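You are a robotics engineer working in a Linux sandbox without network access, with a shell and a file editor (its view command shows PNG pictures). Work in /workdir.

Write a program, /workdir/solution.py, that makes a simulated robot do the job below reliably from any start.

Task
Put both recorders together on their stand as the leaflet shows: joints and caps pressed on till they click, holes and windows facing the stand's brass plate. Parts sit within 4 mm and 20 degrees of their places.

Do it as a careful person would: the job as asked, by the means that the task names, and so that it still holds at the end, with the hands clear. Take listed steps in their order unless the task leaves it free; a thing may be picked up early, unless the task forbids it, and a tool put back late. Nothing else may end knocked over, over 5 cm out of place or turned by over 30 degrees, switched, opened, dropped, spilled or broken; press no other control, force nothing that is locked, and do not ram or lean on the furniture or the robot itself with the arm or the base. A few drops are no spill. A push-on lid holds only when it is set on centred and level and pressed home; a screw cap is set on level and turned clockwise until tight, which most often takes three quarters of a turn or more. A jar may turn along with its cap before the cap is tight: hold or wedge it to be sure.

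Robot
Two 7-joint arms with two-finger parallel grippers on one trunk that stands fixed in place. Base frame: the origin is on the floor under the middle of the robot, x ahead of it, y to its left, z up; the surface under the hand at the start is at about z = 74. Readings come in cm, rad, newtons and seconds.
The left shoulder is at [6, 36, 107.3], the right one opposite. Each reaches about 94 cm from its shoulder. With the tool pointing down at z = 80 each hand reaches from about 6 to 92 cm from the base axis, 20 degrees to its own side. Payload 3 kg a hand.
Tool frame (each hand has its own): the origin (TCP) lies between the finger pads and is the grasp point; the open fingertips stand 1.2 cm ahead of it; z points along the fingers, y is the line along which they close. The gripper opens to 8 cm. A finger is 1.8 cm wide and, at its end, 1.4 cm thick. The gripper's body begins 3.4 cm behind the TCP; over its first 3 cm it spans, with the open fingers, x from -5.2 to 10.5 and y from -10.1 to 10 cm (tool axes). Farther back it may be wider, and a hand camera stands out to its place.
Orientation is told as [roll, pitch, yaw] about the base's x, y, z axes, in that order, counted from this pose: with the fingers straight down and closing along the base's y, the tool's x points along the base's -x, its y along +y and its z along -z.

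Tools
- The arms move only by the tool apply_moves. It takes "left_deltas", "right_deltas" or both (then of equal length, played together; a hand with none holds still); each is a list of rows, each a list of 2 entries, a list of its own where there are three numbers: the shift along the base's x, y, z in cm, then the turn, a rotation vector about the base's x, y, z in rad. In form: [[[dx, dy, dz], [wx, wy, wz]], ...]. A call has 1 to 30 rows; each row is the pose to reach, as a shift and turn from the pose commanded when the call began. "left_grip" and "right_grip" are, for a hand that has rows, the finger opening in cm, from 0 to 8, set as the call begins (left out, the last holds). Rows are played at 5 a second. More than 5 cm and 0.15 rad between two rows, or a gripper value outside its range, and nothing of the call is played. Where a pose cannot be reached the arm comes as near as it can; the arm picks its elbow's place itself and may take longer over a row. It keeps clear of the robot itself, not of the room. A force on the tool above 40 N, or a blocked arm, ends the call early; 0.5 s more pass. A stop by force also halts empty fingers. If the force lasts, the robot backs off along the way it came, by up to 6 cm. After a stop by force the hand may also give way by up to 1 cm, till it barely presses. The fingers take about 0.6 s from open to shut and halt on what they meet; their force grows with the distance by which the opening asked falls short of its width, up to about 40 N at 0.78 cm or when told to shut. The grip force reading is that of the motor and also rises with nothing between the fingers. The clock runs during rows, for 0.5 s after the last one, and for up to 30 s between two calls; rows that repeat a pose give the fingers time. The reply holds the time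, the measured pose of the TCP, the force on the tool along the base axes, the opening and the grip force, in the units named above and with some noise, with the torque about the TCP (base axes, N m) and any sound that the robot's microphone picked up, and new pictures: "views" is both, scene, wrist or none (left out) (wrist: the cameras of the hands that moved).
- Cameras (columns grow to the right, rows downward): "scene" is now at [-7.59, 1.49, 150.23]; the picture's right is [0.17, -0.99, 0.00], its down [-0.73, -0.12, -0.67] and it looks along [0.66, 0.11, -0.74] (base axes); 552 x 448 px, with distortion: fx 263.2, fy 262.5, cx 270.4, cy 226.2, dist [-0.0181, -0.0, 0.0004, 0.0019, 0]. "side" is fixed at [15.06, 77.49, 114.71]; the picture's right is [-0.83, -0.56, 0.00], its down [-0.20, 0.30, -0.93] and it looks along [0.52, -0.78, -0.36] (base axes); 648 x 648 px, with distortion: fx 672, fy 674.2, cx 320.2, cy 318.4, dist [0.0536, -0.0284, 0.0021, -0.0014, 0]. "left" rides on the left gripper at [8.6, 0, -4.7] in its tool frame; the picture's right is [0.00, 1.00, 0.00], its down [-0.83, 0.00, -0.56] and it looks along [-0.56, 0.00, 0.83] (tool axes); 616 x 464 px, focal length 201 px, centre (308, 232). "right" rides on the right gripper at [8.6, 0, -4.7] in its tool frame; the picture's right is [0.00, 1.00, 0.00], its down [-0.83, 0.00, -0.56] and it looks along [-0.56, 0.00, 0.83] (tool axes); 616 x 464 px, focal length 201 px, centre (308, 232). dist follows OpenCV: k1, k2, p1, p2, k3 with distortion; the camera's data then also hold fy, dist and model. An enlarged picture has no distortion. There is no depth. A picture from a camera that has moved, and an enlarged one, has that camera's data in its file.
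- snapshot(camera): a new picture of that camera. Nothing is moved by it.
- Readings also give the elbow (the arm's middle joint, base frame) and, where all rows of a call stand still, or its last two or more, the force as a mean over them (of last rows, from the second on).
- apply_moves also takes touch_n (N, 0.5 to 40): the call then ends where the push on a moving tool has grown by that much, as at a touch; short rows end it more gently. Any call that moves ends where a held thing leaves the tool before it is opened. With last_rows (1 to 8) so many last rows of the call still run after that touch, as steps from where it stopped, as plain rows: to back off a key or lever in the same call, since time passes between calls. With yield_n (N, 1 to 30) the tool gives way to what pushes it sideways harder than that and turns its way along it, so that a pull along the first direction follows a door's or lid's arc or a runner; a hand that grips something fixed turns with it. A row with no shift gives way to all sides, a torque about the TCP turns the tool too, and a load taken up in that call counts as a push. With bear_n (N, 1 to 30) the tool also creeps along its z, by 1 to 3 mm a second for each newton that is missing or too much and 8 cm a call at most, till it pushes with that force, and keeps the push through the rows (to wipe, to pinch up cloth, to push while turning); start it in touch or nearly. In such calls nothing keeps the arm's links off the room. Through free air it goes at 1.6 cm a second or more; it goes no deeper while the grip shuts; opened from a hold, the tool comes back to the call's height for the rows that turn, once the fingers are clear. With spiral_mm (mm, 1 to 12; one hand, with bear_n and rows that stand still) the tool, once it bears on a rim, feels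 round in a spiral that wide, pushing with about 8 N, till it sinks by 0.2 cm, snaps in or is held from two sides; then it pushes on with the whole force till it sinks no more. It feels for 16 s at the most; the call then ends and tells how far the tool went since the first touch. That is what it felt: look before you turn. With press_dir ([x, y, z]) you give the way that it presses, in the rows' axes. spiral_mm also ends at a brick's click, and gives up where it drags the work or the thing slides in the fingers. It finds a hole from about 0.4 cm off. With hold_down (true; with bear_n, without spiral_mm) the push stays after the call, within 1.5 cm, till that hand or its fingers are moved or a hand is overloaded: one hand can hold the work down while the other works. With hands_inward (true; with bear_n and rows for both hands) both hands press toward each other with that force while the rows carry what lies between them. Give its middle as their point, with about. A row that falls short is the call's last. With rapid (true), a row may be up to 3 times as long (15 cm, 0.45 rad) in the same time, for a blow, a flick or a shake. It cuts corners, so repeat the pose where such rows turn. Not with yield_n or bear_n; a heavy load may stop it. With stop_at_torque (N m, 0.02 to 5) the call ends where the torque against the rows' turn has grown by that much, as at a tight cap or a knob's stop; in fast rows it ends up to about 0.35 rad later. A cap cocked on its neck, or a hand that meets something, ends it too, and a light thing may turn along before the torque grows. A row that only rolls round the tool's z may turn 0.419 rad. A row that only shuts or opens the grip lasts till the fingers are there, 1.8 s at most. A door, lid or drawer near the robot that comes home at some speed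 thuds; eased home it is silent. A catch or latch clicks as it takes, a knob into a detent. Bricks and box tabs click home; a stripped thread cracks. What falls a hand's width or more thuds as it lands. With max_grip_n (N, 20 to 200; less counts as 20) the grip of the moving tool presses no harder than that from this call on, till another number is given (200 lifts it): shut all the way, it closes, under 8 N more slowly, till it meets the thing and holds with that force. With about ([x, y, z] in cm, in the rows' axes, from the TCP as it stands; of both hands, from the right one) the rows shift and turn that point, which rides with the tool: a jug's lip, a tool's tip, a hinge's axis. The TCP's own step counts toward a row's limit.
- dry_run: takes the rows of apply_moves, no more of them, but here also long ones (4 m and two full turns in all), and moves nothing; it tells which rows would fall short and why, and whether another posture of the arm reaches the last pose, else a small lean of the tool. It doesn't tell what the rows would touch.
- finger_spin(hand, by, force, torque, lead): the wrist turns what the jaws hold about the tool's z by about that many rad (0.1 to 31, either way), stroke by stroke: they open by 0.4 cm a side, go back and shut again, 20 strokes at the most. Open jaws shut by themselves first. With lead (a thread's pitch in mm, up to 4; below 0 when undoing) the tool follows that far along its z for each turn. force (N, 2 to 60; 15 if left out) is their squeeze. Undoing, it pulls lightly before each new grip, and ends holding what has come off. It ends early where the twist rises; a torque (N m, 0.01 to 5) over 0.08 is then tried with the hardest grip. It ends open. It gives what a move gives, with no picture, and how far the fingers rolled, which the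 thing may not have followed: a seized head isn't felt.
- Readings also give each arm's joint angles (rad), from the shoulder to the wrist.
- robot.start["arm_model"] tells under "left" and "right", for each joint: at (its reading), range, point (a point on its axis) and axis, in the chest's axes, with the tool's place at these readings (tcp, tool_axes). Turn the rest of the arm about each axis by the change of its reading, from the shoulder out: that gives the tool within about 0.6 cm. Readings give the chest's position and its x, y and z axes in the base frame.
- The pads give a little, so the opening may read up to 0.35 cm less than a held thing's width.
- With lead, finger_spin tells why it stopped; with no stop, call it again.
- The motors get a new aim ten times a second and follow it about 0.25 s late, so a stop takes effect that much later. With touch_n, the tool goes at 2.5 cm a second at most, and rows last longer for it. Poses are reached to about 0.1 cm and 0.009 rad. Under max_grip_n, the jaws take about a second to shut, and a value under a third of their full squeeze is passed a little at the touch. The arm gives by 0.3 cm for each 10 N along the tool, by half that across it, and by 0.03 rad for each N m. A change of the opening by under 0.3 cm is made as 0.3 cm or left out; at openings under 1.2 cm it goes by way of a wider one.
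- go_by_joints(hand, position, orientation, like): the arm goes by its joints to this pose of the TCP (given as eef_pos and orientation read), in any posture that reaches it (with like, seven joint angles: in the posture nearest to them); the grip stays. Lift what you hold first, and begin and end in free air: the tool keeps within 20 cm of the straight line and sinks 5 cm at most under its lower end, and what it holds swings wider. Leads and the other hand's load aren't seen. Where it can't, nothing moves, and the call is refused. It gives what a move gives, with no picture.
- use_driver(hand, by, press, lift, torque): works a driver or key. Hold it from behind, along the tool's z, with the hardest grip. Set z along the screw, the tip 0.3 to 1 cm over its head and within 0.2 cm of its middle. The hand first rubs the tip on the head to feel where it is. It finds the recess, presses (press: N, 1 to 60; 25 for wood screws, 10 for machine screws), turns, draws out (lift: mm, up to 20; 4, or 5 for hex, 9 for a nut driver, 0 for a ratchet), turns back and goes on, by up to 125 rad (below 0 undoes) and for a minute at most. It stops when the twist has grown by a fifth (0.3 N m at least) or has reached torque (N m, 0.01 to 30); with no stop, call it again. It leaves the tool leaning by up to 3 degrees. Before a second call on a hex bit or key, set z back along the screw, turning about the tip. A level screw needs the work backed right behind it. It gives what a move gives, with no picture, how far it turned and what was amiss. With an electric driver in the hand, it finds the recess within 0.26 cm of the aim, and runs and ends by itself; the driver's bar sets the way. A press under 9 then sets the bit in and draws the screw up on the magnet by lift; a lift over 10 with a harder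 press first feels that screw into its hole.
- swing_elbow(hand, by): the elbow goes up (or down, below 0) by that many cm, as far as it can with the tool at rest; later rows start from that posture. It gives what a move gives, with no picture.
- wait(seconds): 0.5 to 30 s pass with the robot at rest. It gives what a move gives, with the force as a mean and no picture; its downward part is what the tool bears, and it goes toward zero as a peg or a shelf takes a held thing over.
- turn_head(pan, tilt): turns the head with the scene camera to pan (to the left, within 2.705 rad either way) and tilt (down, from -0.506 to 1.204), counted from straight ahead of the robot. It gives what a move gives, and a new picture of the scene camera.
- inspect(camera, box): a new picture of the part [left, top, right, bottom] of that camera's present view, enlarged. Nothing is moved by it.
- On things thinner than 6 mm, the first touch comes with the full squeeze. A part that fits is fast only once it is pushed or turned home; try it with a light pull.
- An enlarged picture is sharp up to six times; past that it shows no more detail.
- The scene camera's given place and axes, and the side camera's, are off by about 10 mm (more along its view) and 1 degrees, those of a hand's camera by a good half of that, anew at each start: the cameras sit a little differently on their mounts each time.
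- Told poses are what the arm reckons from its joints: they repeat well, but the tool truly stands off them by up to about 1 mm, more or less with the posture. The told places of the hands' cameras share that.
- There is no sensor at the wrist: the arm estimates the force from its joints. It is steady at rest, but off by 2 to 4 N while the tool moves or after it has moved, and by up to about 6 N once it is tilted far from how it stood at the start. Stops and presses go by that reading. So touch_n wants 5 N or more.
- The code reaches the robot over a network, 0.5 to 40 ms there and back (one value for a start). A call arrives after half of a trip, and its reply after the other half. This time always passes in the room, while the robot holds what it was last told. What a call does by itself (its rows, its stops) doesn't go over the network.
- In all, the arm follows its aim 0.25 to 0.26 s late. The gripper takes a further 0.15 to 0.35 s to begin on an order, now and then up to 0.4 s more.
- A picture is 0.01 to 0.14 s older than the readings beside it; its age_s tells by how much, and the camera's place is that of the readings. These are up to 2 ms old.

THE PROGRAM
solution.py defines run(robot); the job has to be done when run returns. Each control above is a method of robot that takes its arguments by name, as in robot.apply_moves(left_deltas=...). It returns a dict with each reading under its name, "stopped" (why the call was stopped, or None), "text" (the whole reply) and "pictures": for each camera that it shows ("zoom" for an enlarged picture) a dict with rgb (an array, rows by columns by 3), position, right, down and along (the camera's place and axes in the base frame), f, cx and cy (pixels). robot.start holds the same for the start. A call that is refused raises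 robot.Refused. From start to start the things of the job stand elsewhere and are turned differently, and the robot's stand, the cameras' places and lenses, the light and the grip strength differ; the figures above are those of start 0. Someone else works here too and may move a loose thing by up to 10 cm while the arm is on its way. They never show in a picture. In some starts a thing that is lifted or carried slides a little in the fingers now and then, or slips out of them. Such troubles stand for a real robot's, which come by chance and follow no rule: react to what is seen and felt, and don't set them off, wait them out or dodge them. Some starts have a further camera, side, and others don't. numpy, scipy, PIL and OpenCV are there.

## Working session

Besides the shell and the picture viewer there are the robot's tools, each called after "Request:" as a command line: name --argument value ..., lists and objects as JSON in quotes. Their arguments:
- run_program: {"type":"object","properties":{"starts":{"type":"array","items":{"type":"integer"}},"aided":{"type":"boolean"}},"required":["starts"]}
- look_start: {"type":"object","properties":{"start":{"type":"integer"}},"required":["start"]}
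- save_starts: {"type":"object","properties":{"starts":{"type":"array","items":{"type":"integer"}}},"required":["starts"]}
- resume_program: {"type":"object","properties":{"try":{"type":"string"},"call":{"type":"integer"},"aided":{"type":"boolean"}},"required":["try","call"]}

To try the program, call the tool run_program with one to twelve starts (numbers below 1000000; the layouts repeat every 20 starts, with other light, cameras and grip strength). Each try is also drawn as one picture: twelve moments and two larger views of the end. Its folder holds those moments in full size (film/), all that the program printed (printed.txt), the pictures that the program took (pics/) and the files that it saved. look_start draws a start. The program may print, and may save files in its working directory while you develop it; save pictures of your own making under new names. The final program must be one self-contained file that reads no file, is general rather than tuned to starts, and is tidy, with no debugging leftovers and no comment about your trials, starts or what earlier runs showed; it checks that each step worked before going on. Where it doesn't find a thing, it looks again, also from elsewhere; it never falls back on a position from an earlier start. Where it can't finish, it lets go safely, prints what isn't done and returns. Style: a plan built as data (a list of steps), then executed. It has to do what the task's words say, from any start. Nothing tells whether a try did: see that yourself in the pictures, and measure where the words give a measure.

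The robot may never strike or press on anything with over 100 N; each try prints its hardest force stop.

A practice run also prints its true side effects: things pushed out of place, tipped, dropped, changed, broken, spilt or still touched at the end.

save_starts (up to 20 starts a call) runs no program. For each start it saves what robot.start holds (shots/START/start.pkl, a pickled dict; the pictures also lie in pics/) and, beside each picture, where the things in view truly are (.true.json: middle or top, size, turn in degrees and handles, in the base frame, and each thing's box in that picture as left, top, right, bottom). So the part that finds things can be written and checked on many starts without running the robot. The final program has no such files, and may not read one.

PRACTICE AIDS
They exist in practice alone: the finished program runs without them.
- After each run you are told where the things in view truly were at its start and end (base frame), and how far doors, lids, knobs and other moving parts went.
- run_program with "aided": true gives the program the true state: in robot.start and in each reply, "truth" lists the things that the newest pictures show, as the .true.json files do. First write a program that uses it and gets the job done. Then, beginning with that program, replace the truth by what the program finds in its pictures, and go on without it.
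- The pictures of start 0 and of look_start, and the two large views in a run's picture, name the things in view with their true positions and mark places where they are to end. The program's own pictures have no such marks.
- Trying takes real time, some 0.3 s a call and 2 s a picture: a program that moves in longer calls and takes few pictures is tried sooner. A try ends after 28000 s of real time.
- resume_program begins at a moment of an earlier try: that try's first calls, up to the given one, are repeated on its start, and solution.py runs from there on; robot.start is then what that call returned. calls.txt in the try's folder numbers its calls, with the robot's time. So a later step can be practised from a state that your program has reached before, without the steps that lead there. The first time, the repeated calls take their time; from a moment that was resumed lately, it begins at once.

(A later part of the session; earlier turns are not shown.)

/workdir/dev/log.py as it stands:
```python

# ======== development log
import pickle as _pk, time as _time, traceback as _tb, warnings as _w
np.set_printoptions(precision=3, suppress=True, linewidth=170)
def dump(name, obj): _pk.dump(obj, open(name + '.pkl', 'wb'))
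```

```bash
cd /workdir; ls; wc -l src/*.py; cat dev/mk.sh; cat src/00_head.py src/10_geometry.py src/20_shapes.py
```

```text
dev
pics
runs
shots
solution.py
src
start0
truth.py
   21 src/00_head.py
  186 src/10_geometry.py
  134 src/20_shapes.py
  152 src/30_room.py
  186 src/35_things.py
  212 src/40_vision.py
  185 src/45_search.py
  218 src/60_arm.py
  188 src/70_cell.py
  199 src/75_grasps.py
  275 src/80_skills.py
   39 src/90_plan.py
 1995 total
#!/bin/sh
# mk.sh X.py [last module]: experiment build
cd /workdir; cat $(ls src/[0-9]*.py | awk -v m="src/${2:-99}" '$0<m') dev/log.py dev/$1 > solution.py
"""Puts a sopranino and a descant recorder together on their stand, in the leaflet's order."""
from dataclasses import dataclass
from functools import cached_property
from itertools import islice, product

import cv2
import numpy as np
from numpy.linalg import inv, norm
from scipy.ndimage import gaussian_filter1d
from scipy.spatial.distance import cdist
from scipy.spatial.transform import Rotation


class Trouble(Exception):
    """Something did not go as it should."""


class NoWay(Trouble):
    """An arm cannot get to where it should go."""


# ---------------------------------------------------------------- geometry (cm, rad)

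X, Y, Z = np.eye(3)
TOOL_DOWN = np.diag([-1.0, 1.0, -1.0])


def unit(v):
    v = np.asarray(v, float)
    return v / (np.linalg.norm(v, axis=-1, keepdims=True) + 1e-12)


def wrap(angle):
    return (angle + np.pi) % (2 * np.pi) - np.pi


def rot(axis, angle):
    """Rotation matrices about the x (0), y (1) or z (2) axis."""
    angle = np.asarray(angle, float)
    m = np.zeros(angle.shape + (3, 3))
    i, j = (axis + 1) % 3, (axis + 2) % 3
    m[..., axis, axis] = 1
    m[..., i, i] = m[..., j, j] = np.cos(angle)
    m[..., j, i] = np.sin(angle)
    m[..., i, j] = -m[..., j, i]
    return m


def pose(R=np.eye(3), p=(0, 0, 0)):
    R, p = np.asarray(R, float), np.asarray(p, float)
    m = np.zeros(np.broadcast_shapes(R.shape[:-2], p.shape[:-1]) + (4, 4))
    m[..., :3, :3], m[..., :3, 3], m[..., 3, 3] = R, p, 1
    return m


def shift(x=0.0, y=0.0, z=0.0):
    return pose(p=(x, y, z))


def spin(angle):
    return pose(rot(2, angle))


def twist(v):
    """The pose for a shift v[:3] and a rotation vector v[3:]."""
    return pose(cv2.Rodrigues(np.array(v[3:6], float))[0], v[:3])


def moved(P, by):
    return pose(P[..., :3, :3], P[..., :3, 3] + by)


def frame(z, x, p=(0, 0, 0)):
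    """The pose at p with the given z axis and its x axis as near to x as can be."""
    z = unit(z)
    y = unit(np.cross(z, x))
    return pose(np.stack([np.cross(y, z), y, np.broadcast_to(z, y.shape)], -1), p)


def apply(P, points):
    return np.asarray(points, float) @ np.swapaxes(P[..., :3, :3], -1, -2) + P[..., None, :3, 3]


def at(P, point):
    return P[..., :3, :3] @ np.asarray(point, float) + P[..., :3, 3]


def rotvec(R):
    return Rotation.from_matrix(R).as_rotvec()


def from_angles(position, angles):
    return pose(rot(2, angles[2]) @ rot(1, angles[1]) @ rot(0, angles[0]) @ TOOL_DOWN, position)


def to_angles(P):
    m = P[:3, :3] @ TOOL_DOWN
    yaw, pitch = np.arctan2(m[1, 0], m[0, 0]), np.arctan2(-m[2, 0], np.hypot(m[0, 0], m[1, 0]))
    rest = rot(1, -pitch) @ rot(2, -yaw) @ m
    return [float(np.arctan2(rest[2, 1], rest[1, 1])), float(pitch), float(yaw)]


def between(A, B, t):
    """Poses on the straight way from A to B."""
    t = np.asarray(t, float)[..., None]
    turn = Rotation.from_rotvec(t * rotvec(B[:3, :3] @ A[:3, :3].T)).as_matrix()
    return pose(turn @ A[:3, :3], A[:3, 3] + t * (B[:3, 3] - A[:3, 3]))


def angle_between(a, b):
    return np.arccos(np.clip(np.sum(unit(a) * unit(b), -1), -1, 1))


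def cheapest_each(groups, costs, count=1):
    """The indices of the count lowest costs in each group."""
    order = np.lexsort((costs, groups))
    return order[np.arange(len(order)) - np.searchsorted(groups[order], groups[order]) < count]


# ---------------------------------------------------------------- arm kinematics

class Kinematics:
    """One arm: joints about z and y in turn, with the lengths taken from the arm model."""

    def __init__(self, model, chest):
        points = np.array(model["point"] + [model["tcp"]], float)
        axes = unit(model["axis"])
        for j, reading in enumerate(model["at"]):
            back = Rotation.from_rotvec(-reading * axes[j]).as_matrix()
            points[j + 1:] = (points[j + 1:] - points[j]) @ back.T + points[j]
            axes[j + 1:] = axes[j + 1:] @ back.T
        self.sense = np.sign(axes[0, 2])
        self.shoulder = points[0] + chest
        self.upper, self.fore, self.hand = ((points[b] - points[a]) * [1, 0, 1]
                                            for a, b in ((0, 3), (3, 4), (4, 7)))
        self.low, self.high = np.array(model["range"]).T

    def links(self, q):
        """Poses of the upper arm, the forearm, the wrist and the tool."""
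        q, s = np.asarray(q, float), self.sense
        upper = rot(2, s * q[..., 0]) @ rot(1, q[..., 1]) @ rot(2, s * q[..., 2])
        elbow = upper @ rot(1, q[..., 3])
        fore = elbow @ rot(2, s * q[..., 4])
        wrist = fore @ rot(1, q[..., 5])
        centre = self.shoulder + upper @ self.upper + elbow @ self.fore
        return (pose(upper, self.shoulder), pose(fore, centre), pose(wrist, centre),
                pose(wrist @ rot(2, s * q[..., 6]), centre + wrist @ self.hand))

    def tool(self, q):
        return self.links(q)[3]

    def room(self, q):
        """How far the postures are from the joints' stops and from the stretched elbow."""
        return np.minimum(np.minimum(q - self.low, self.high - q).min(-1), q[..., 3] - 0.45)

    def postures(self, P, steps=40, last=None):
        """All postures that reach the poses P, by steps of the last joint: (pose index, angles)."""
        P, s = P.reshape(-1, 4, 4), self.sense
        if last is None:
            last = np.linspace(self.low[6], self.high[6], steps + 2)[1:-1]
        index, q7 = np.repeat(np.arange(len(P)), len(last)), np.tile(last, len(P))
        wrist = P[index, :3, :3] @ rot(2, -s * q7)
        d = np.einsum("nji,nj->ni", wrist, self.shoulder - P[index, :3, 3] + wrist @ self.hand)
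        a, b = norm(self.upper), norm(self.fore)
        cosine = ((d * d).sum(1) - a * a - b * b) / (2 * a * b)
        q4 = (np.arccos(np.clip(cosine, -1, 1)) + np.arctan2(self.upper[0], self.upper[2])
              - np.arctan2(self.fore[0], self.fore[2]))
        v = -(rot(1, -q4) @ self.upper) - self.fore
        ratio = v[:, 2] / np.hypot(d[:, 0], d[:, 2])
        ok = (abs(cosine) < 1) & (abs(ratio) < 1)
        index, q7, wrist, d, q4, v, ratio = (w[ok] for w in (index, q7, wrist, d, q4, v, ratio))
        found = []
        for bend in (1, -1):
            q6 = wrap(bend * np.arccos(ratio) - np.arctan2(d[:, 0], d[:, 2]) - 1.3) + 1.3
            u = np.einsum("nij,nj->ni", rot(1, q6), d)
            q5 = wrap(np.arctan2(0, v[:, 0]) - np.arctan2(u[:, 1], u[:, 0]))
            R = wrist @ rot(1, -q6) @ rot(2, -q5) @ rot(1, -q4)
            for m in (1, -1):
                found.append(np.c_[s * np.arctan2(m * R[:, 1, 2], m * R[:, 0, 2]),
                                   m * np.arccos(np.clip(R[:, 2, 2], -1, 1)),
                                   s * np.arctan2(m * R[:, 2, 1], -m * R[:, 2, 0]), q4, s * q5, q6, q7])
        q = np.vstack(found)
        ok = self.room(q) > 0
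        return np.tile(index, 4)[ok], q[ok]

    def follow(self, q, P):
        """The postures near q that reach the poses P, and whether they do."""
        q = np.array(q, float).reshape(-1, 7)
        P = np.broadcast_to(P, (len(q), 4, 4))
        for _ in range(8):
            upper, fore, wrist, tool = self.links(q)
            error = np.c_[(P[:, :3, 3] - tool[:, :3, 3]) / 30,
                          rotvec(P[:, :3, :3] @ tool[:, :3, :3].swapaxes(1, 2))]
            if abs(error).max(initial=0) < 1e-4:
                break
            s = self.sense
            axes = np.stack([np.broadcast_to(s * Z, (len(q), 3)), rot(2, s * q[:, 0])[:, :, 1],
                             s * upper[:, :3, 2], upper[:, :3, 1], s * fore[:, :3, 2],
                             fore[:, :3, 1], s * tool[:, :3, 2]], 1)
            pivots = np.stack([upper[:, :3, 3]] * 3 + [at(upper, self.upper)]
                              + [wrist[:, :3, 3]] * 2 + [tool[:, :3, 3]], 1)
            J = np.concatenate([np.cross(axes, tool[:, None, :3, 3] - pivots) / 30, axes], 2)
            step = (J @ np.linalg.solve(J.swapaxes(1, 2) @ J + 1e-4 * np.eye(6), error[..., None]))[..., 0]
            q += step / np.maximum(1, abs(step).max(1, keepdims=True) / 0.4)
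        return q, abs(error).max(1) < 3e-3


# ---------------------------------------------------------------- shapes of the things

BROWN, CREAM, BLACK, CORK, BRASS, SLATE, WOOD, PALE, HOLLOW = range(9)
FLANK, CREASE, MARK = range(3)


class Shape:
    """A thing's looks in its own frame: cones, creases between two faces, and surface samples."""

    def __init__(self):
        self.lathes, self.cones = [], []
        self.creases = np.zeros((0, 19))   # point, tangent, normals, way into the first face, colours, weight, mark
        self.samples = np.zeros((0, 7))    # point, normal, colour
        self.marks = np.zeros((0, 7))      # the samples that tell how the thing is turned about its axis

    @staticmethod
    def _rows(*columns):
        n = max(len(c) for c in columns if np.ndim(c) == 2)
        return np.hstack([np.broadcast_to(np.atleast_1d(c), (n, np.shape(np.atleast_1d(c))[-1])) for c in columns])

    def crease(self, points, tangent, normal_a, normal_b, into_a, colour_a, colour_b, weight=1.0, mark=False):
        rows = self._rows(points, tangent, normal_a, normal_b, into_a, colour_a, colour_b, weight, mark)
        self.creases = np.vstack([self.creases, rows])

    def line(self, a, b, normal_a, normal_b, into_a, colour_a, colour_b, count, **more):
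        points = np.linspace(a, b, 2 * count + 1)[1::2]
        self.crease(points, unit(np.subtract(b, a)), normal_a, normal_b, into_a, colour_a, colour_b, **more)

    def sample(self, points, normal, colour, mark=False):
        rows = self._rows(points, normal, colour)
        if mark:
            self.marks = np.vstack([self.marks, rows])
        else:
            self.samples = np.vstack([self.samples, rows])

    def lathe(self, profile, origin=(0, 0, 0)):
        """A turned solid; profile rows are (z, radius, colour of the band up to the next row)."""
        profile, origin = np.array(profile, float), np.array(origin, float)
        self.lathes.append((profile, origin))
        way = unit(np.diff(profile[:, :2], axis=0))

        def ring(count, offset=0.0):
            angle = (np.arange(count) + offset) * 2 * np.pi / count
            return np.c_[np.cos(angle), np.sin(angle), np.zeros(count)]

        for i, (dz, dr) in enumerate(way):
            (z0, r0, colour), (z1, r1, _) = profile[i], profile[i + 1]
            length = np.hypot(z1 - z0, r1 - r0)
            if dz > 0.3:
                for t in (np.arange(count := int(length / 0.3) + 1) + 0.5) / count:
                    self.cones.append((*origin, z0 + t * (z1 - z0), r0 + t * (r1 - r0), dz, dr, colour))
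            for k, t in enumerate((np.arange(count := round(length / 0.7)) + 0.5) / max(count, 1)):
                out = ring(12 if dz > 0.3 else 5, k / 2)
                self.sample(origin + out * (r0 + t * (r1 - r0)) + Z * (z0 + t * (z1 - z0)), out * dz - Z * dr, colour)
            if i and r0 > 0:
                out, (ez, er), before = ring(24, 0.5), way[i - 1], profile[i - 1, 2]
                if before != colour or ez * dr - er * dz < -0.1:
                    self.crease(origin + out * r0 + Z * z0, np.cross(Z, out), out * dz - Z * dr, out * ez - Z * er,
                                out * dr + Z * dz, colour, before)

    def hole(self, z, height, rings):
        """A finger hole on the +x side: rings are (radius, colour inside, colour outside)."""
        out = np.c_[np.zeros(8), np.cos(angle := np.arange(8) * np.pi / 4), np.sin(angle)]
        centre = np.array([height, 0, z])
        for radius, inside, outside in rings:
            self.crease(centre + radius * out, np.cross(X, out), X, X, -out, inside, outside, mark=True)
        self.sample(centre + 0.4 * rings[0][0] * out[::2], X, rings[0][1], mark=True)
        self.sample(centre + (rings[0][0] + 0.07) * out, X, rings[0][2], mark=True)

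    def patch(self, centre, u, v, inside, outside, mark=False):
        """A flat rectangle with the half sides u and v; it faces along u x v."""
        centre, u, v = (np.array(w, float) for w in (centre, u, v))
        normal = unit(np.cross(u, v))
        for a, b in ((u, v), (-u, v), (v, u), (-v, u)):
            self.line(centre + a - b, centre + a + b, normal, normal, -unit(a), inside, outside,
                      int(norm(b) / 0.2) + 1, mark=mark)
        self.sample([centre + a * u + b * v for a in (-0.7, 0, 0.7) for b in np.linspace(-0.8, 0.8, 5)],
                    normal, inside, mark)

    def slab(self, half_x, half_y, low, top, bevel, colour, side_colour):
        """A flat block with bevelled upper edges."""
        for a, b in ((X * half_x, Y * half_y), (-X * half_x, Y * half_y), (Y * half_y, X * half_x),
                     (-Y * half_y, X * half_x)):
            out = unit(a)
            rims = [(a - bevel * out + top * Z, Z, unit(out + Z) if bevel else out, -out, colour, side_colour)]
            if bevel:
                rims += [(a + (top - bevel) * Z, out, unit(out + Z), -Z, colour, colour),
                         (a + low * Z, out, -Z, Z, colour, colour)]
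            for middle, *faces in rims:
                self.line(middle - 0.85 * b, middle + 0.85 * b, *faces, 20, weight=0.5)
            for inset in (0.3, 0.7, 0.95):
                self.sample(np.linspace(a - b, a + b, 9) * inset + top * Z, Z, colour)
            self.sample(np.linspace(a - b, a + b, 9) + 1.5 * out, Z, PALE)

    def hidden(self, points, eye):
        """Which of the points the turned solids hide from the eye."""
        steps = np.array([0.08, 0.16, 0.3, 0.5, 0.75, 1.0, 1.4, 1.9, 2.5, 3.3, 4.5, 6, 8])
        way = points[:, None] + steps[:, None] * unit(eye - points)[:, None]
        blocked = np.zeros(len(points), bool)
        for profile, origin in self.lathes:
            local = way - origin
            z = profile[:, 0] + np.arange(len(profile)) * 1e-6
            radius = np.interp(local[..., 2], z, profile[:, 1], left=0, right=0)
            blocked |= (np.hypot(local[..., 0], local[..., 1]) < radius - 0.025).any(1)
        return blocked

    def edges(self, eye, marks=True):
        """The edges as the eye sees them: points, tangents, ways to the known side, its colour, weights, kinds."""
        c = self.creases
        to_eye = unit(eye - c[:, :3])
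        face_a, face_b = (c[:, 6:9] * to_eye).sum(1), (c[:, 9:12] * to_eye).sum(1)
        facing = np.maximum(face_a, face_b)
        convex = (c[:, 12:15] * c[:, 9:12]).sum(1) < -0.05
        outline = convex & (face_a * face_b < 0) & (facing > 0.06)
        border = (np.minimum(face_a, face_b) > np.where(c[:, 18] > 0, 0.4, 0.12)) & (c[:, 15] != c[:, 16])
        use_b = ((face_a < 0) | (c[:, 15] == HOLLOW))[:, None]
        into_b = np.cross(c[:, 9:12], np.cross(c[:, 12:15], c[:, 6:9])) * -1
        rows = [np.c_[c[:, :6], np.where(use_b, into_b, c[:, 12:15]), np.where(use_b, c[:, 16:17], c[:, 15:16]),
                      c[:, 17] * (outline | border) * (marks | (c[:, 18] == 0)), np.where(c[:, 18], MARK, CREASE)]]
        if self.cones:
            k = np.array(self.cones)
            e, (z, r, dz, dr, colour) = eye - k[:, :3], k[:, 3:].T
            cosine = (dz * r + dr * (e[:, 2] - z)) / (dz * np.hypot(e[:, 0], e[:, 1]) + 1e-9)
            for side in (1, -1):
                angle = np.arctan2(e[:, 1], e[:, 0]) + side * np.arccos(np.clip(cosine, -1, 1))
                out = np.c_[np.cos(angle), np.sin(angle), np.zeros(len(k))]
                rows.append(np.c_[k[:, :3] + out * r[:, None] + Z * z[:, None], out * dr[:, None] + Z * dz[:, None],
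                                  Z * dr[:, None] - out * dz[:, None], colour, abs(cosine) < 0.9,
                                  np.full(len(k), FLANK)])
        rows = np.vstack(rows)
        rows[:, 10] *= ~self.hidden(rows[:, :3], eye)
        return rows
```

```bash
cd /workdir; cat src/30_room.py src/35_things.py
```

```text
# ---------------------------------------------------------------- obstacles and paths

def grid(xs, ys, zs, radius):
    return [(x, y, z, radius) for x in xs for y in ys for z in zs]


# Balls (x, y, z, radius) that cover the links, each in the frame of its link.
LINK_BALLS = [
    np.array([(0, 0, 10, 7), (0, 0, 19, 6.5), (4, 0, 26, 6.5), (8.2, 5, 31.6, 6.7), (8.2, -5, 31.6, 6.7)]),
    np.array([(0, 0, -29, 6.5), (0, 0, -23, 6.3), (0, 3.5, -18, 5.6), (0, 7, -13, 4.8), (0, 8.5, -7, 5),
              (0, 8, 0, 5.8), (0, 3.5, 0, 5.8)]),
    np.array([(0, -1, 0, 5.4), (-4.4, 0, 0, 5.4), (-8.8, 0, -4.5, 5), (-8.8, 0, 0, 5), (-8.8, 0, 4, 4.8)])]
HAND_BALLS = np.array(
    grid([0], np.linspace(-8.3, 8.3, 11), [-5.2], 2.0)
    + grid([-1.2, 1.2], np.linspace(-8.3, 8.3, 8), [-5.6, -8.6], 2.1)
    + grid([-1.6, 1.6], [-1.6, 1.6], [-12.3], 2.9) + grid([0], [-7, 7], [-12.5], 3.0)
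    + [(9.0, 0, -5.4, 2.7), (6.2, 0, -7.6, 1.7), (4, 0, -9, 1.7)])
FINGER_BALLS = np.array(grid([-0.62, 0, 0.62], [0.3, 1.1], [-0.5, 0.2, 0.87], 0.3)
                        + [(0, 1.3, -1.6, 1.0), (0, 1.6, -2.7, 1.25)])
JOINT_SWEEP = np.array([70, 70, 50, 50, 25, 28, 12.0])   # how far a radian of each joint may carry the hand
SKIN = 4.0


def carried(P, balls):
    """The balls as they stand when their frame is at the poses P."""
    centres = apply(P, balls[:, :3])
    return np.concatenate([centres, np.broadcast_to(balls[:, 3:], centres.shape[:-1] + (1,))], -1)


def finger_balls(gap):
    one = FINGER_BALLS + [0, gap / 2, 0, 0]
    return np.vstack([one, one * [1, -1, 1, 1]])


def hand_balls(gap, padding=0.0):
    return np.vstack([finger_balls(gap), HAND_BALLS + [0, 0, 0, padding]])


def link_balls(kin, links):
    return np.concatenate([carried(P, balls * [1, kin.sense, 1, 1]) for P, balls in zip(links, LINK_BALLS)], -2)


def box(P, size):
    """An obstacle: a box about the origin of P."""
    return P, np.array(size, float) / 2, False


def drum(P, radius, low, high):
    """An obstacle: a cylinder on the z axis of P."""
    return P @ shift(z=(low + high) / 2), np.array([radius, radius, (high - low) / 2]), True


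def clearance(balls, solids, others=None):
    """For each set of balls, the least distance (up to SKIN) to the solids and the other balls."""
    flat = balls.reshape(-1, 4)
    least = np.full(len(flat), SKIN)
    lows, highs = (flat[:, :3] - flat[:, 3:] - SKIN).T.copy(), (flat[:, :3] + flat[:, 3:] + SKIN).T.copy()

    def within(low, high):
        near = np.flatnonzero(lows[2] < high[2])
        for k in (1, 0, 2):
            near = near[(lows[k, near] < high[k]) & (highs[k, near] > low[k])]
        return near

    for P, half, is_round in solids:
        span = abs(P[:3, :3]) @ half
        near = within(P[:3, 3] - span, P[:3, 3] + span)
        if len(near):
            local = abs((flat[near, :3] - P[:3, 3]) @ P[:3, :3])
            if is_round:
                local[:, :2] = np.hypot(local[:, 0], local[:, 1])[:, None] * [1, 0]
            d = local - half
            distance = norm(np.maximum(d, 0), axis=1) + np.minimum(d.max(1), 0)
            least[near] = np.minimum(least[near], distance - flat[near, 3])
    if others is not None:
        near = within((others[:, :3] - others[:, 3:]).min(0), (others[:, :3] + others[:, 3:]).max(0))
        for part in np.array_split(near, len(near) // 20000 + 1):
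            if len(part):
                distance = (cdist(flat[part, :3], others[:, :3]) - others[:, 3]).min(1)
                least[part] = np.minimum(least[part], distance - flat[part, 3])
    return least.reshape(balls.shape[:-1]).min(-1)


class Space:
    """What one arm, with its hand and load (balls in the tool frame), has to keep clear of."""

    def __init__(self, kin, load, solids, others):
        self.kin, self.load, self.solids, self.others = kin, load, solids, others
        self.post = [drum(pose(p=kin.shoulder), 11, -40, 7)]

    def at_tool(self, P):
        return clearance(carried(P, self.load), self.solids, self.others)

    def of_links(self, q):
        """Clearance of the links, which count as 1 cm thicker, and of the hand from its own arm."""
        links = self.kin.links(q)
        arm = link_balls(self.kin, links)
        hand = carried(links[3], self.load[::3])
        own = norm(hand[..., None, :3] - arm[..., None, :10, :3], axis=-1) - hand[..., None, 3] - arm[..., None, :10, 3]
        return np.minimum.reduce([clearance(arm, self.solids, self.others) - 1.0, own.min((-1, -2)),
                                  clearance(np.concatenate([hand, arm[..., 9:, :]], -2), self.post)])

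    def at(self, q):
        return np.minimum(self.at_tool(self.kin.tool(q)), self.of_links(q))

    def path(self, start, goal, rng, margin=2.0):
        """Postures to pass on a free way from start to goal, or None: trees grow from both till they meet."""
        kin, ends = self.kin, np.array([start, goal])
        end_room = self.at(ends)

        def free(a, b, count=None):
            q = np.linspace(a, b, count or int(np.max(abs(b - a) @ JOINT_SWEEP, initial=0) / 2) + 3)
            away = abs(q[..., None, :] - ends) @ JOINT_SWEEP
            return (self.at(q) >= np.minimum(margin, (end_room - 0.25 + 0.05 * away).min(-1))).all(0)

        def joined(a, b):
            return free(a, b, 12) and free(a, b)

        def branch(tree, k):
            return [] if k < 0 else [tree[k, :7], *branch(tree, int(tree[k, 7]))]

        if joined(start, goal):
            return [goal]
        trees, scale = [np.r_[q, -1][None] for q in ends], np.sqrt(JOINT_SWEEP)     # rows: posture, parent
        for turn in range(120):
            tree, other = trees[turn % 2], trees[1 - turn % 2]
            if turn < 2:
                P = kin.tool(tree[0, :7])
                lifts = np.array([7 * Z, 16 * Z, -8 * P[:3, 2], 10 * Z - 12 * P[:3, 2], 8 * Z - 15 * X])
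                near, new = np.zeros(5, int), kin.follow(tree[[0] * 5, :7], moved(P, lifts))[0]
            else:
                t = rng.random((20, 1))
                aims = start * t + goal * (1 - t) + rng.normal(0, 0.8, (20, 7)) - [0, 0.4, 0, 0, 0, 0, 0]
                near = cdist(aims * scale, tree[:, :7] * scale).argmin(1)
                way = aims - tree[near, :7]
                new = tree[near, :7] + way * rng.uniform(10, 70, (20, 1)) / (abs(way) @ JOINT_SWEEP)[:, None]
            good = (kin.room(new) > 0.06) & free(tree[near, :7], new, 4)
            if good.any():
                good[good] = free(tree[near[good], :7], new[good])
            tree = trees[turn % 2] = np.vstack([tree, np.c_[new, near][good]])
            apart = cdist(new[good] * scale, other[:, :7] * scale)
            for k in np.argsort(apart.min(1))[:4]:
                if joined(new[good][k], other[apart[k].argmin(), :7]):
                    way = branch(tree, len(tree) - good.sum() + k)[::-1] + branch(other, apart[k].argmin())
                    way, stops = way[::-1 if turn % 2 else 1], [0]
                    while (here := stops[-1]) < len(way) - 1:
                        stops.append(next(n for n in range(len(way) - 1, here, -1)
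                                          if n == here + 1 or joined(way[here], way[n])))
                    return [way[n] for n in stops[1:]]
        return None


# ---------------------------------------------------------------- the things of the job

TABLE = 74.0
STAND_TOP = 2.6


def held_by_ends(grasp):
    return abs(grasp[2, 1]) > 0.9


class Thing:
    """A thing in the room: its looks, the obstacles it makes, and its pose once it is found."""

    def __init__(self, name, shape, blocks=(), pivot=0.0):
        self.name, self.shape, self.blocks = name, shape, list(blocks)
        self.pivot = pivot      # height on its axis about which turns are told
        self.bearer = None      # the hand or the stand with which it moves
        self.local = None       # its pose on the bearer, or in the room if it has none
        self.marks = True       # whether its turn about its axis is known
        self.tally = np.zeros((2, 3))   # by kind, its edge points that the last fit bore out, and that were in sight

    @property
    def pose(self):
        return self.bearer.pose @ self.local if self.bearer else self.local

    @pose.setter
    def pose(self, P):
        self.local = inv(self.bearer.pose) @ P if self.bearer else P

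    def pass_to(self, bearer):
        self.bearer, self.pose = bearer, self.pose

    @property
    def support(self):
        return self.tally[0].sum() / (self.tally[1].sum() + 2)

    @property
    def middle(self):
        return at(self.pose, self.pivot * Z)

    def solids(self, P=None):
        P = self.pose if P is None else P
        return [] if P is None else [(P @ place, half, is_round) for place, half, is_round in self.blocks]


class Part(Thing):
    """A recorder part: z runs from its lower end up its axis, and its holes or window face along x."""

    def __init__(self, name, profile, sites, holes=(), window=None, beak=None):
        shape = Shape()
        shape.lathe(profile)
        if beak:                # above this height it is not round
            shape.cones = [cone for cone in shape.cones if cone[3] < beak]
            shape.creases = shape.creases[shape.creases[:, 2] < beak]
        self.profile = np.array(profile, float)[:, :2]
        self.length, self.radius = self.profile.max(0)
        self.cradled = self.length > 8      # the long parts lie between posts on the boards
        self.sites = sites      # heights at which the pads get a good hold
        for z, raised, rings in holes:
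            shape.hole(z, self.radius_at(z) + raised, rings)
        if window:
            height, half_width, low, high, inside, outside = window
            shape.patch((height, 0, (low + high) / 2), Y * half_width, Z * (high - low) / 2, inside, outside, mark=True)
        self.keyed = bool(holes or window)
        cuts = np.linspace(0, self.length, int(self.length / 4.6) + 2 + self.keyed)
        blocks = [drum(pose(), self.radius_at(np.linspace(a, b, 40)).max(), a, b) for a, b in zip(cuts, cuts[1:])]
        super().__init__(name, shape, blocks, self.length / 2)
        self.marks = False
        self.home = False       # whether it has been pressed home in its joint

    @property
    def ends(self):
        return apply(self.pose, [0 * Z, self.length * Z])

    def radius_at(self, z):
        return np.interp(z, self.profile[:, 0] + np.arange(len(self.profile)) * 1e-6, self.profile[:, 1], 0, 0)

    def opening(self, grasp=np.eye(4)):
        """The fingers' gap for going round it."""
        return 0.8 + (self.length if held_by_ends(grasp) else 2 * self.radius)

    def width_at(self, grasp):
        return self.length if held_by_ends(grasp) else 2 * self.radius_at(grasp[2, 3] + np.linspace(-0.7, 0.7, 15)).max()

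    def balls(self):
        z = np.linspace(0.6, self.length - 0.6, int(self.length / 0.9) + 1)
        radii = self.radius_at(z[:, None] + np.linspace(-0.6, 0.6, 7)).max(1)
        return np.c_[np.zeros((len(z), 2)), z, radii]


def make_parts():
    B, C, K, H = BROWN, CREAM, BLACK, HOLLOW

    def ringed(radius, width=0.158):
        return [(radius, K, C), (radius + width, C, B)]

    return [
        Part("cream body",
             [(0, 0, H), (0, .4, K), (0, 1.22, K), (.22, 1.22, K), (1.0, .905, C), (2.62, .8, C), (3.23, .995, C),
              (4.02, .995, C), (4.44, .815, C), (15.69, .955, C), (15.69, .745, CORK), (16.9, .745, CORK),
              (16.9, 0, CORK)],
             sites=(7.3, 9.5, 11.9, 14.6),
             holes=[(3.62, 0, [(.246, K, C)])] + [(5.835 + 1.558 * k, 0, [(.293, K, C)]) for k in range(6)]),
        Part("cream head",
             [(0, 0, H), (0, .705, K), (0, 1.015, K), (.21, 1.157, K), (1.22, 1.157, K), (1.64, 1.024, C),
              (1.95, .98, C), (5.76, .93, K), (6.0, 1.096, K), (6.685, 1.096, K), (6.785, .894, K), (7.54, .874, K),
              (8.9, .577, K), (8.9, 0, K)],
             sites=(0.8, 2.9, 3.78, 6.35), window=(.96, .422, 3.625, 5.544, K, C), beak=7.5),
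        Part("cream cap",
             [(0, 0, H), (0, .936, C), (0, 1.132, C), (2.556, 1.086, C), (2.7, .927, C), (2.7, 0, C)],
             sites=(0.3, 1.35, 2.3)),
        Part("brown foot",
             [(0, 0, H), (0, .528, C), (0, 1.6, C), (.41, 1.6, C), (1.206, 1.144, B), (2.98, .947, B), (3.59, 1.068, B),
              (4.095, 1.349, B), (5.49, 1.349, C), (5.8, 1.204, C), (5.8, .907, H), (5.8, 0, H)],
             sites=(2.5, 4.8), holes=[(4.74, 0, ringed(.23, .122))]),
        Part("brown body",
             [(0, 0, CORK), (0, .793, CORK), (1.275, .793, B), (1.275, .976, B), (16.4, 1.177, B), (16.4, .977, CORK),
              (18, .977, CORK), (18, 0, CORK)],
             sites=(6.3, 8.4, 10.5, 12.5, 15.3),
             holes=[(z, .04, ringed(r)) for z, r in ((3.275, .185), (5.285, .26), (7.295, .211), (9.51, .286),
                                                     (11.53, .286), (13.55, .236))]),
        Part("brown head",
             [(0, 0, H), (0, 1.065, C), (0, 1.3, C), (.305, 1.556, C), (1.73, 1.556, C), (2.216, 1.343, B),
              (2.61, 1.242, B), (7.595, 1.196, C), (7.985, 1.484, C), (8.8, 1.484, C), (8.9, 1.229, C),
              (10.02, 1.183, C), (11.7, .833, C), (11.7, 0, C)],
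             sites=(1.05, 3.7, 5.15, 8.55), window=(1.272, .559, 4.79, 6.823, C, B), beak=10.0),
        Part("brown cap",
             [(0, 0, H), (0, 1.244, B), (0, 1.472, B), (3.36, 1.413, B), (3.5, 1.26, B), (3.5, 0, B)],
             sites=(0.5, 1.75, 2.8))]


PEGS = {"thin peg": (5.01, 0.795, 0.327), "thick peg": (-5.01, 0.795, 0.427)}   # x and y on the stand, radius
PEG_HEIGHT = 3.15


def make_stand(covered=()):
    """The stand's frame lies on the table, with the brass plate toward -y; covered pegs are left out."""
    shape = Shape()
    shape.slab(10.0, 4.485, 0.72, STAND_TOP + 0.03, 0.25, WOOD, WOOD)
    shape.patch((0, -3.215, STAND_TOP + 0.03), X * 3.02, Y * 0.713, BRASS, WOOD)
    blocks = [box(shift(z=STAND_TOP / 2), (20, 9, STAND_TOP))]
    for x, y, radius in (peg for name, peg in PEGS.items() if name not in covered):
        low, top = STAND_TOP + 0.03, STAND_TOP + PEG_HEIGHT
        shape.lathe([(low, 0, CORK), (low, radius, CORK), (top - 0.1, radius, CORK), (top, radius - 0.1, CORK),
                     (top, 0, CORK)], (x, y, 0))
        blocks.append(drum(shift(x, y), radius, low, top))
    return Thing("stand", shape, blocks, STAND_TOP)


def make_board(name, cradles):
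    """A parts board; cradles are (x, y, half the gap between the two posts, their height)."""
    shape = Shape()
    shape.slab(9.5, 11.0, 0, 0.6, 0, SLATE, CORK)
    posts = [box(shift(x + side * (gap + 0.2), y, height / 2), (0.4, 0.8, height))
             for x, y, gap, height in cradles for side in (1, -1)]
    return Thing(name, shape, [box(shift(z=0.3), (19, 22, 0.6))] + posts)


def make_boards():
    return [make_board("sopranino board", [(5.96, -3.0, .87, 2.4), (5.96, 5.2, .96, 2.4),
                                           (-5.04, 1.8, 1.0, 2.4), (-5.04, 4.75, .97, 2.4)]),
            make_board("descant board", [(-4.53, -6.0, 1.04, 2.7), (-4.53, 4.9, 1.18, 2.7),
                                         (4.46, 1.8, 1.27, 2.7), (4.46, 5.5, 1.23, 2.7)])]


def make_fingers(gap):
    """What a hand's camera sees of its own pads and of the edge of the hand, in the tool frame."""
    shape = Shape()
    for side in (1, -1):
        def line(a, b, normal_a, normal_b, into, colour, count):
            ends = [np.array([x, side * (y + gap / 2), z]) for x, y, z in (a, b)]
            shape.line(*ends, normal_a, normal_b, into, BLACK, colour, count)

        line((.875, .967, -.3), (.875, .965, .62), X, X, -side * Y, PALE, 8)
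        line((.7, .802, -.678), (-.6, .802, -.678), -Z, -Z, -side * Y, PALE, 6)
        line((.875, .2, .922), (.875, .85, .922), X, Z, -Z, BLACK, 5)
        line((-.716, .2, -.678), (-.716, .75, -.678), -Z, -X, X, BLACK, 5)
        for colour, points in ((BLACK, product([.875], (.2, .5, .85), (-.45, .15, .75))),
                               (BLACK, product((-.5, .3), (.2, .7), [-.678])),
                               (PALE, product([.875], [1.17], (-.4, -.1, .2, .5))),
                               (PALE, product((-.3, .4), (1.05, 1.3), [-.8]))):
            shape.sample([(x, side * (y + gap / 2), z) for x, y, z in points], X, colour)
    shape.line((1.615, -3.5, -3.536), (1.615, 3.5, -3.536), X, Z, -Z, PALE, PALE, 16, weight=0.5)
    return Thing("fingers", shape)
```

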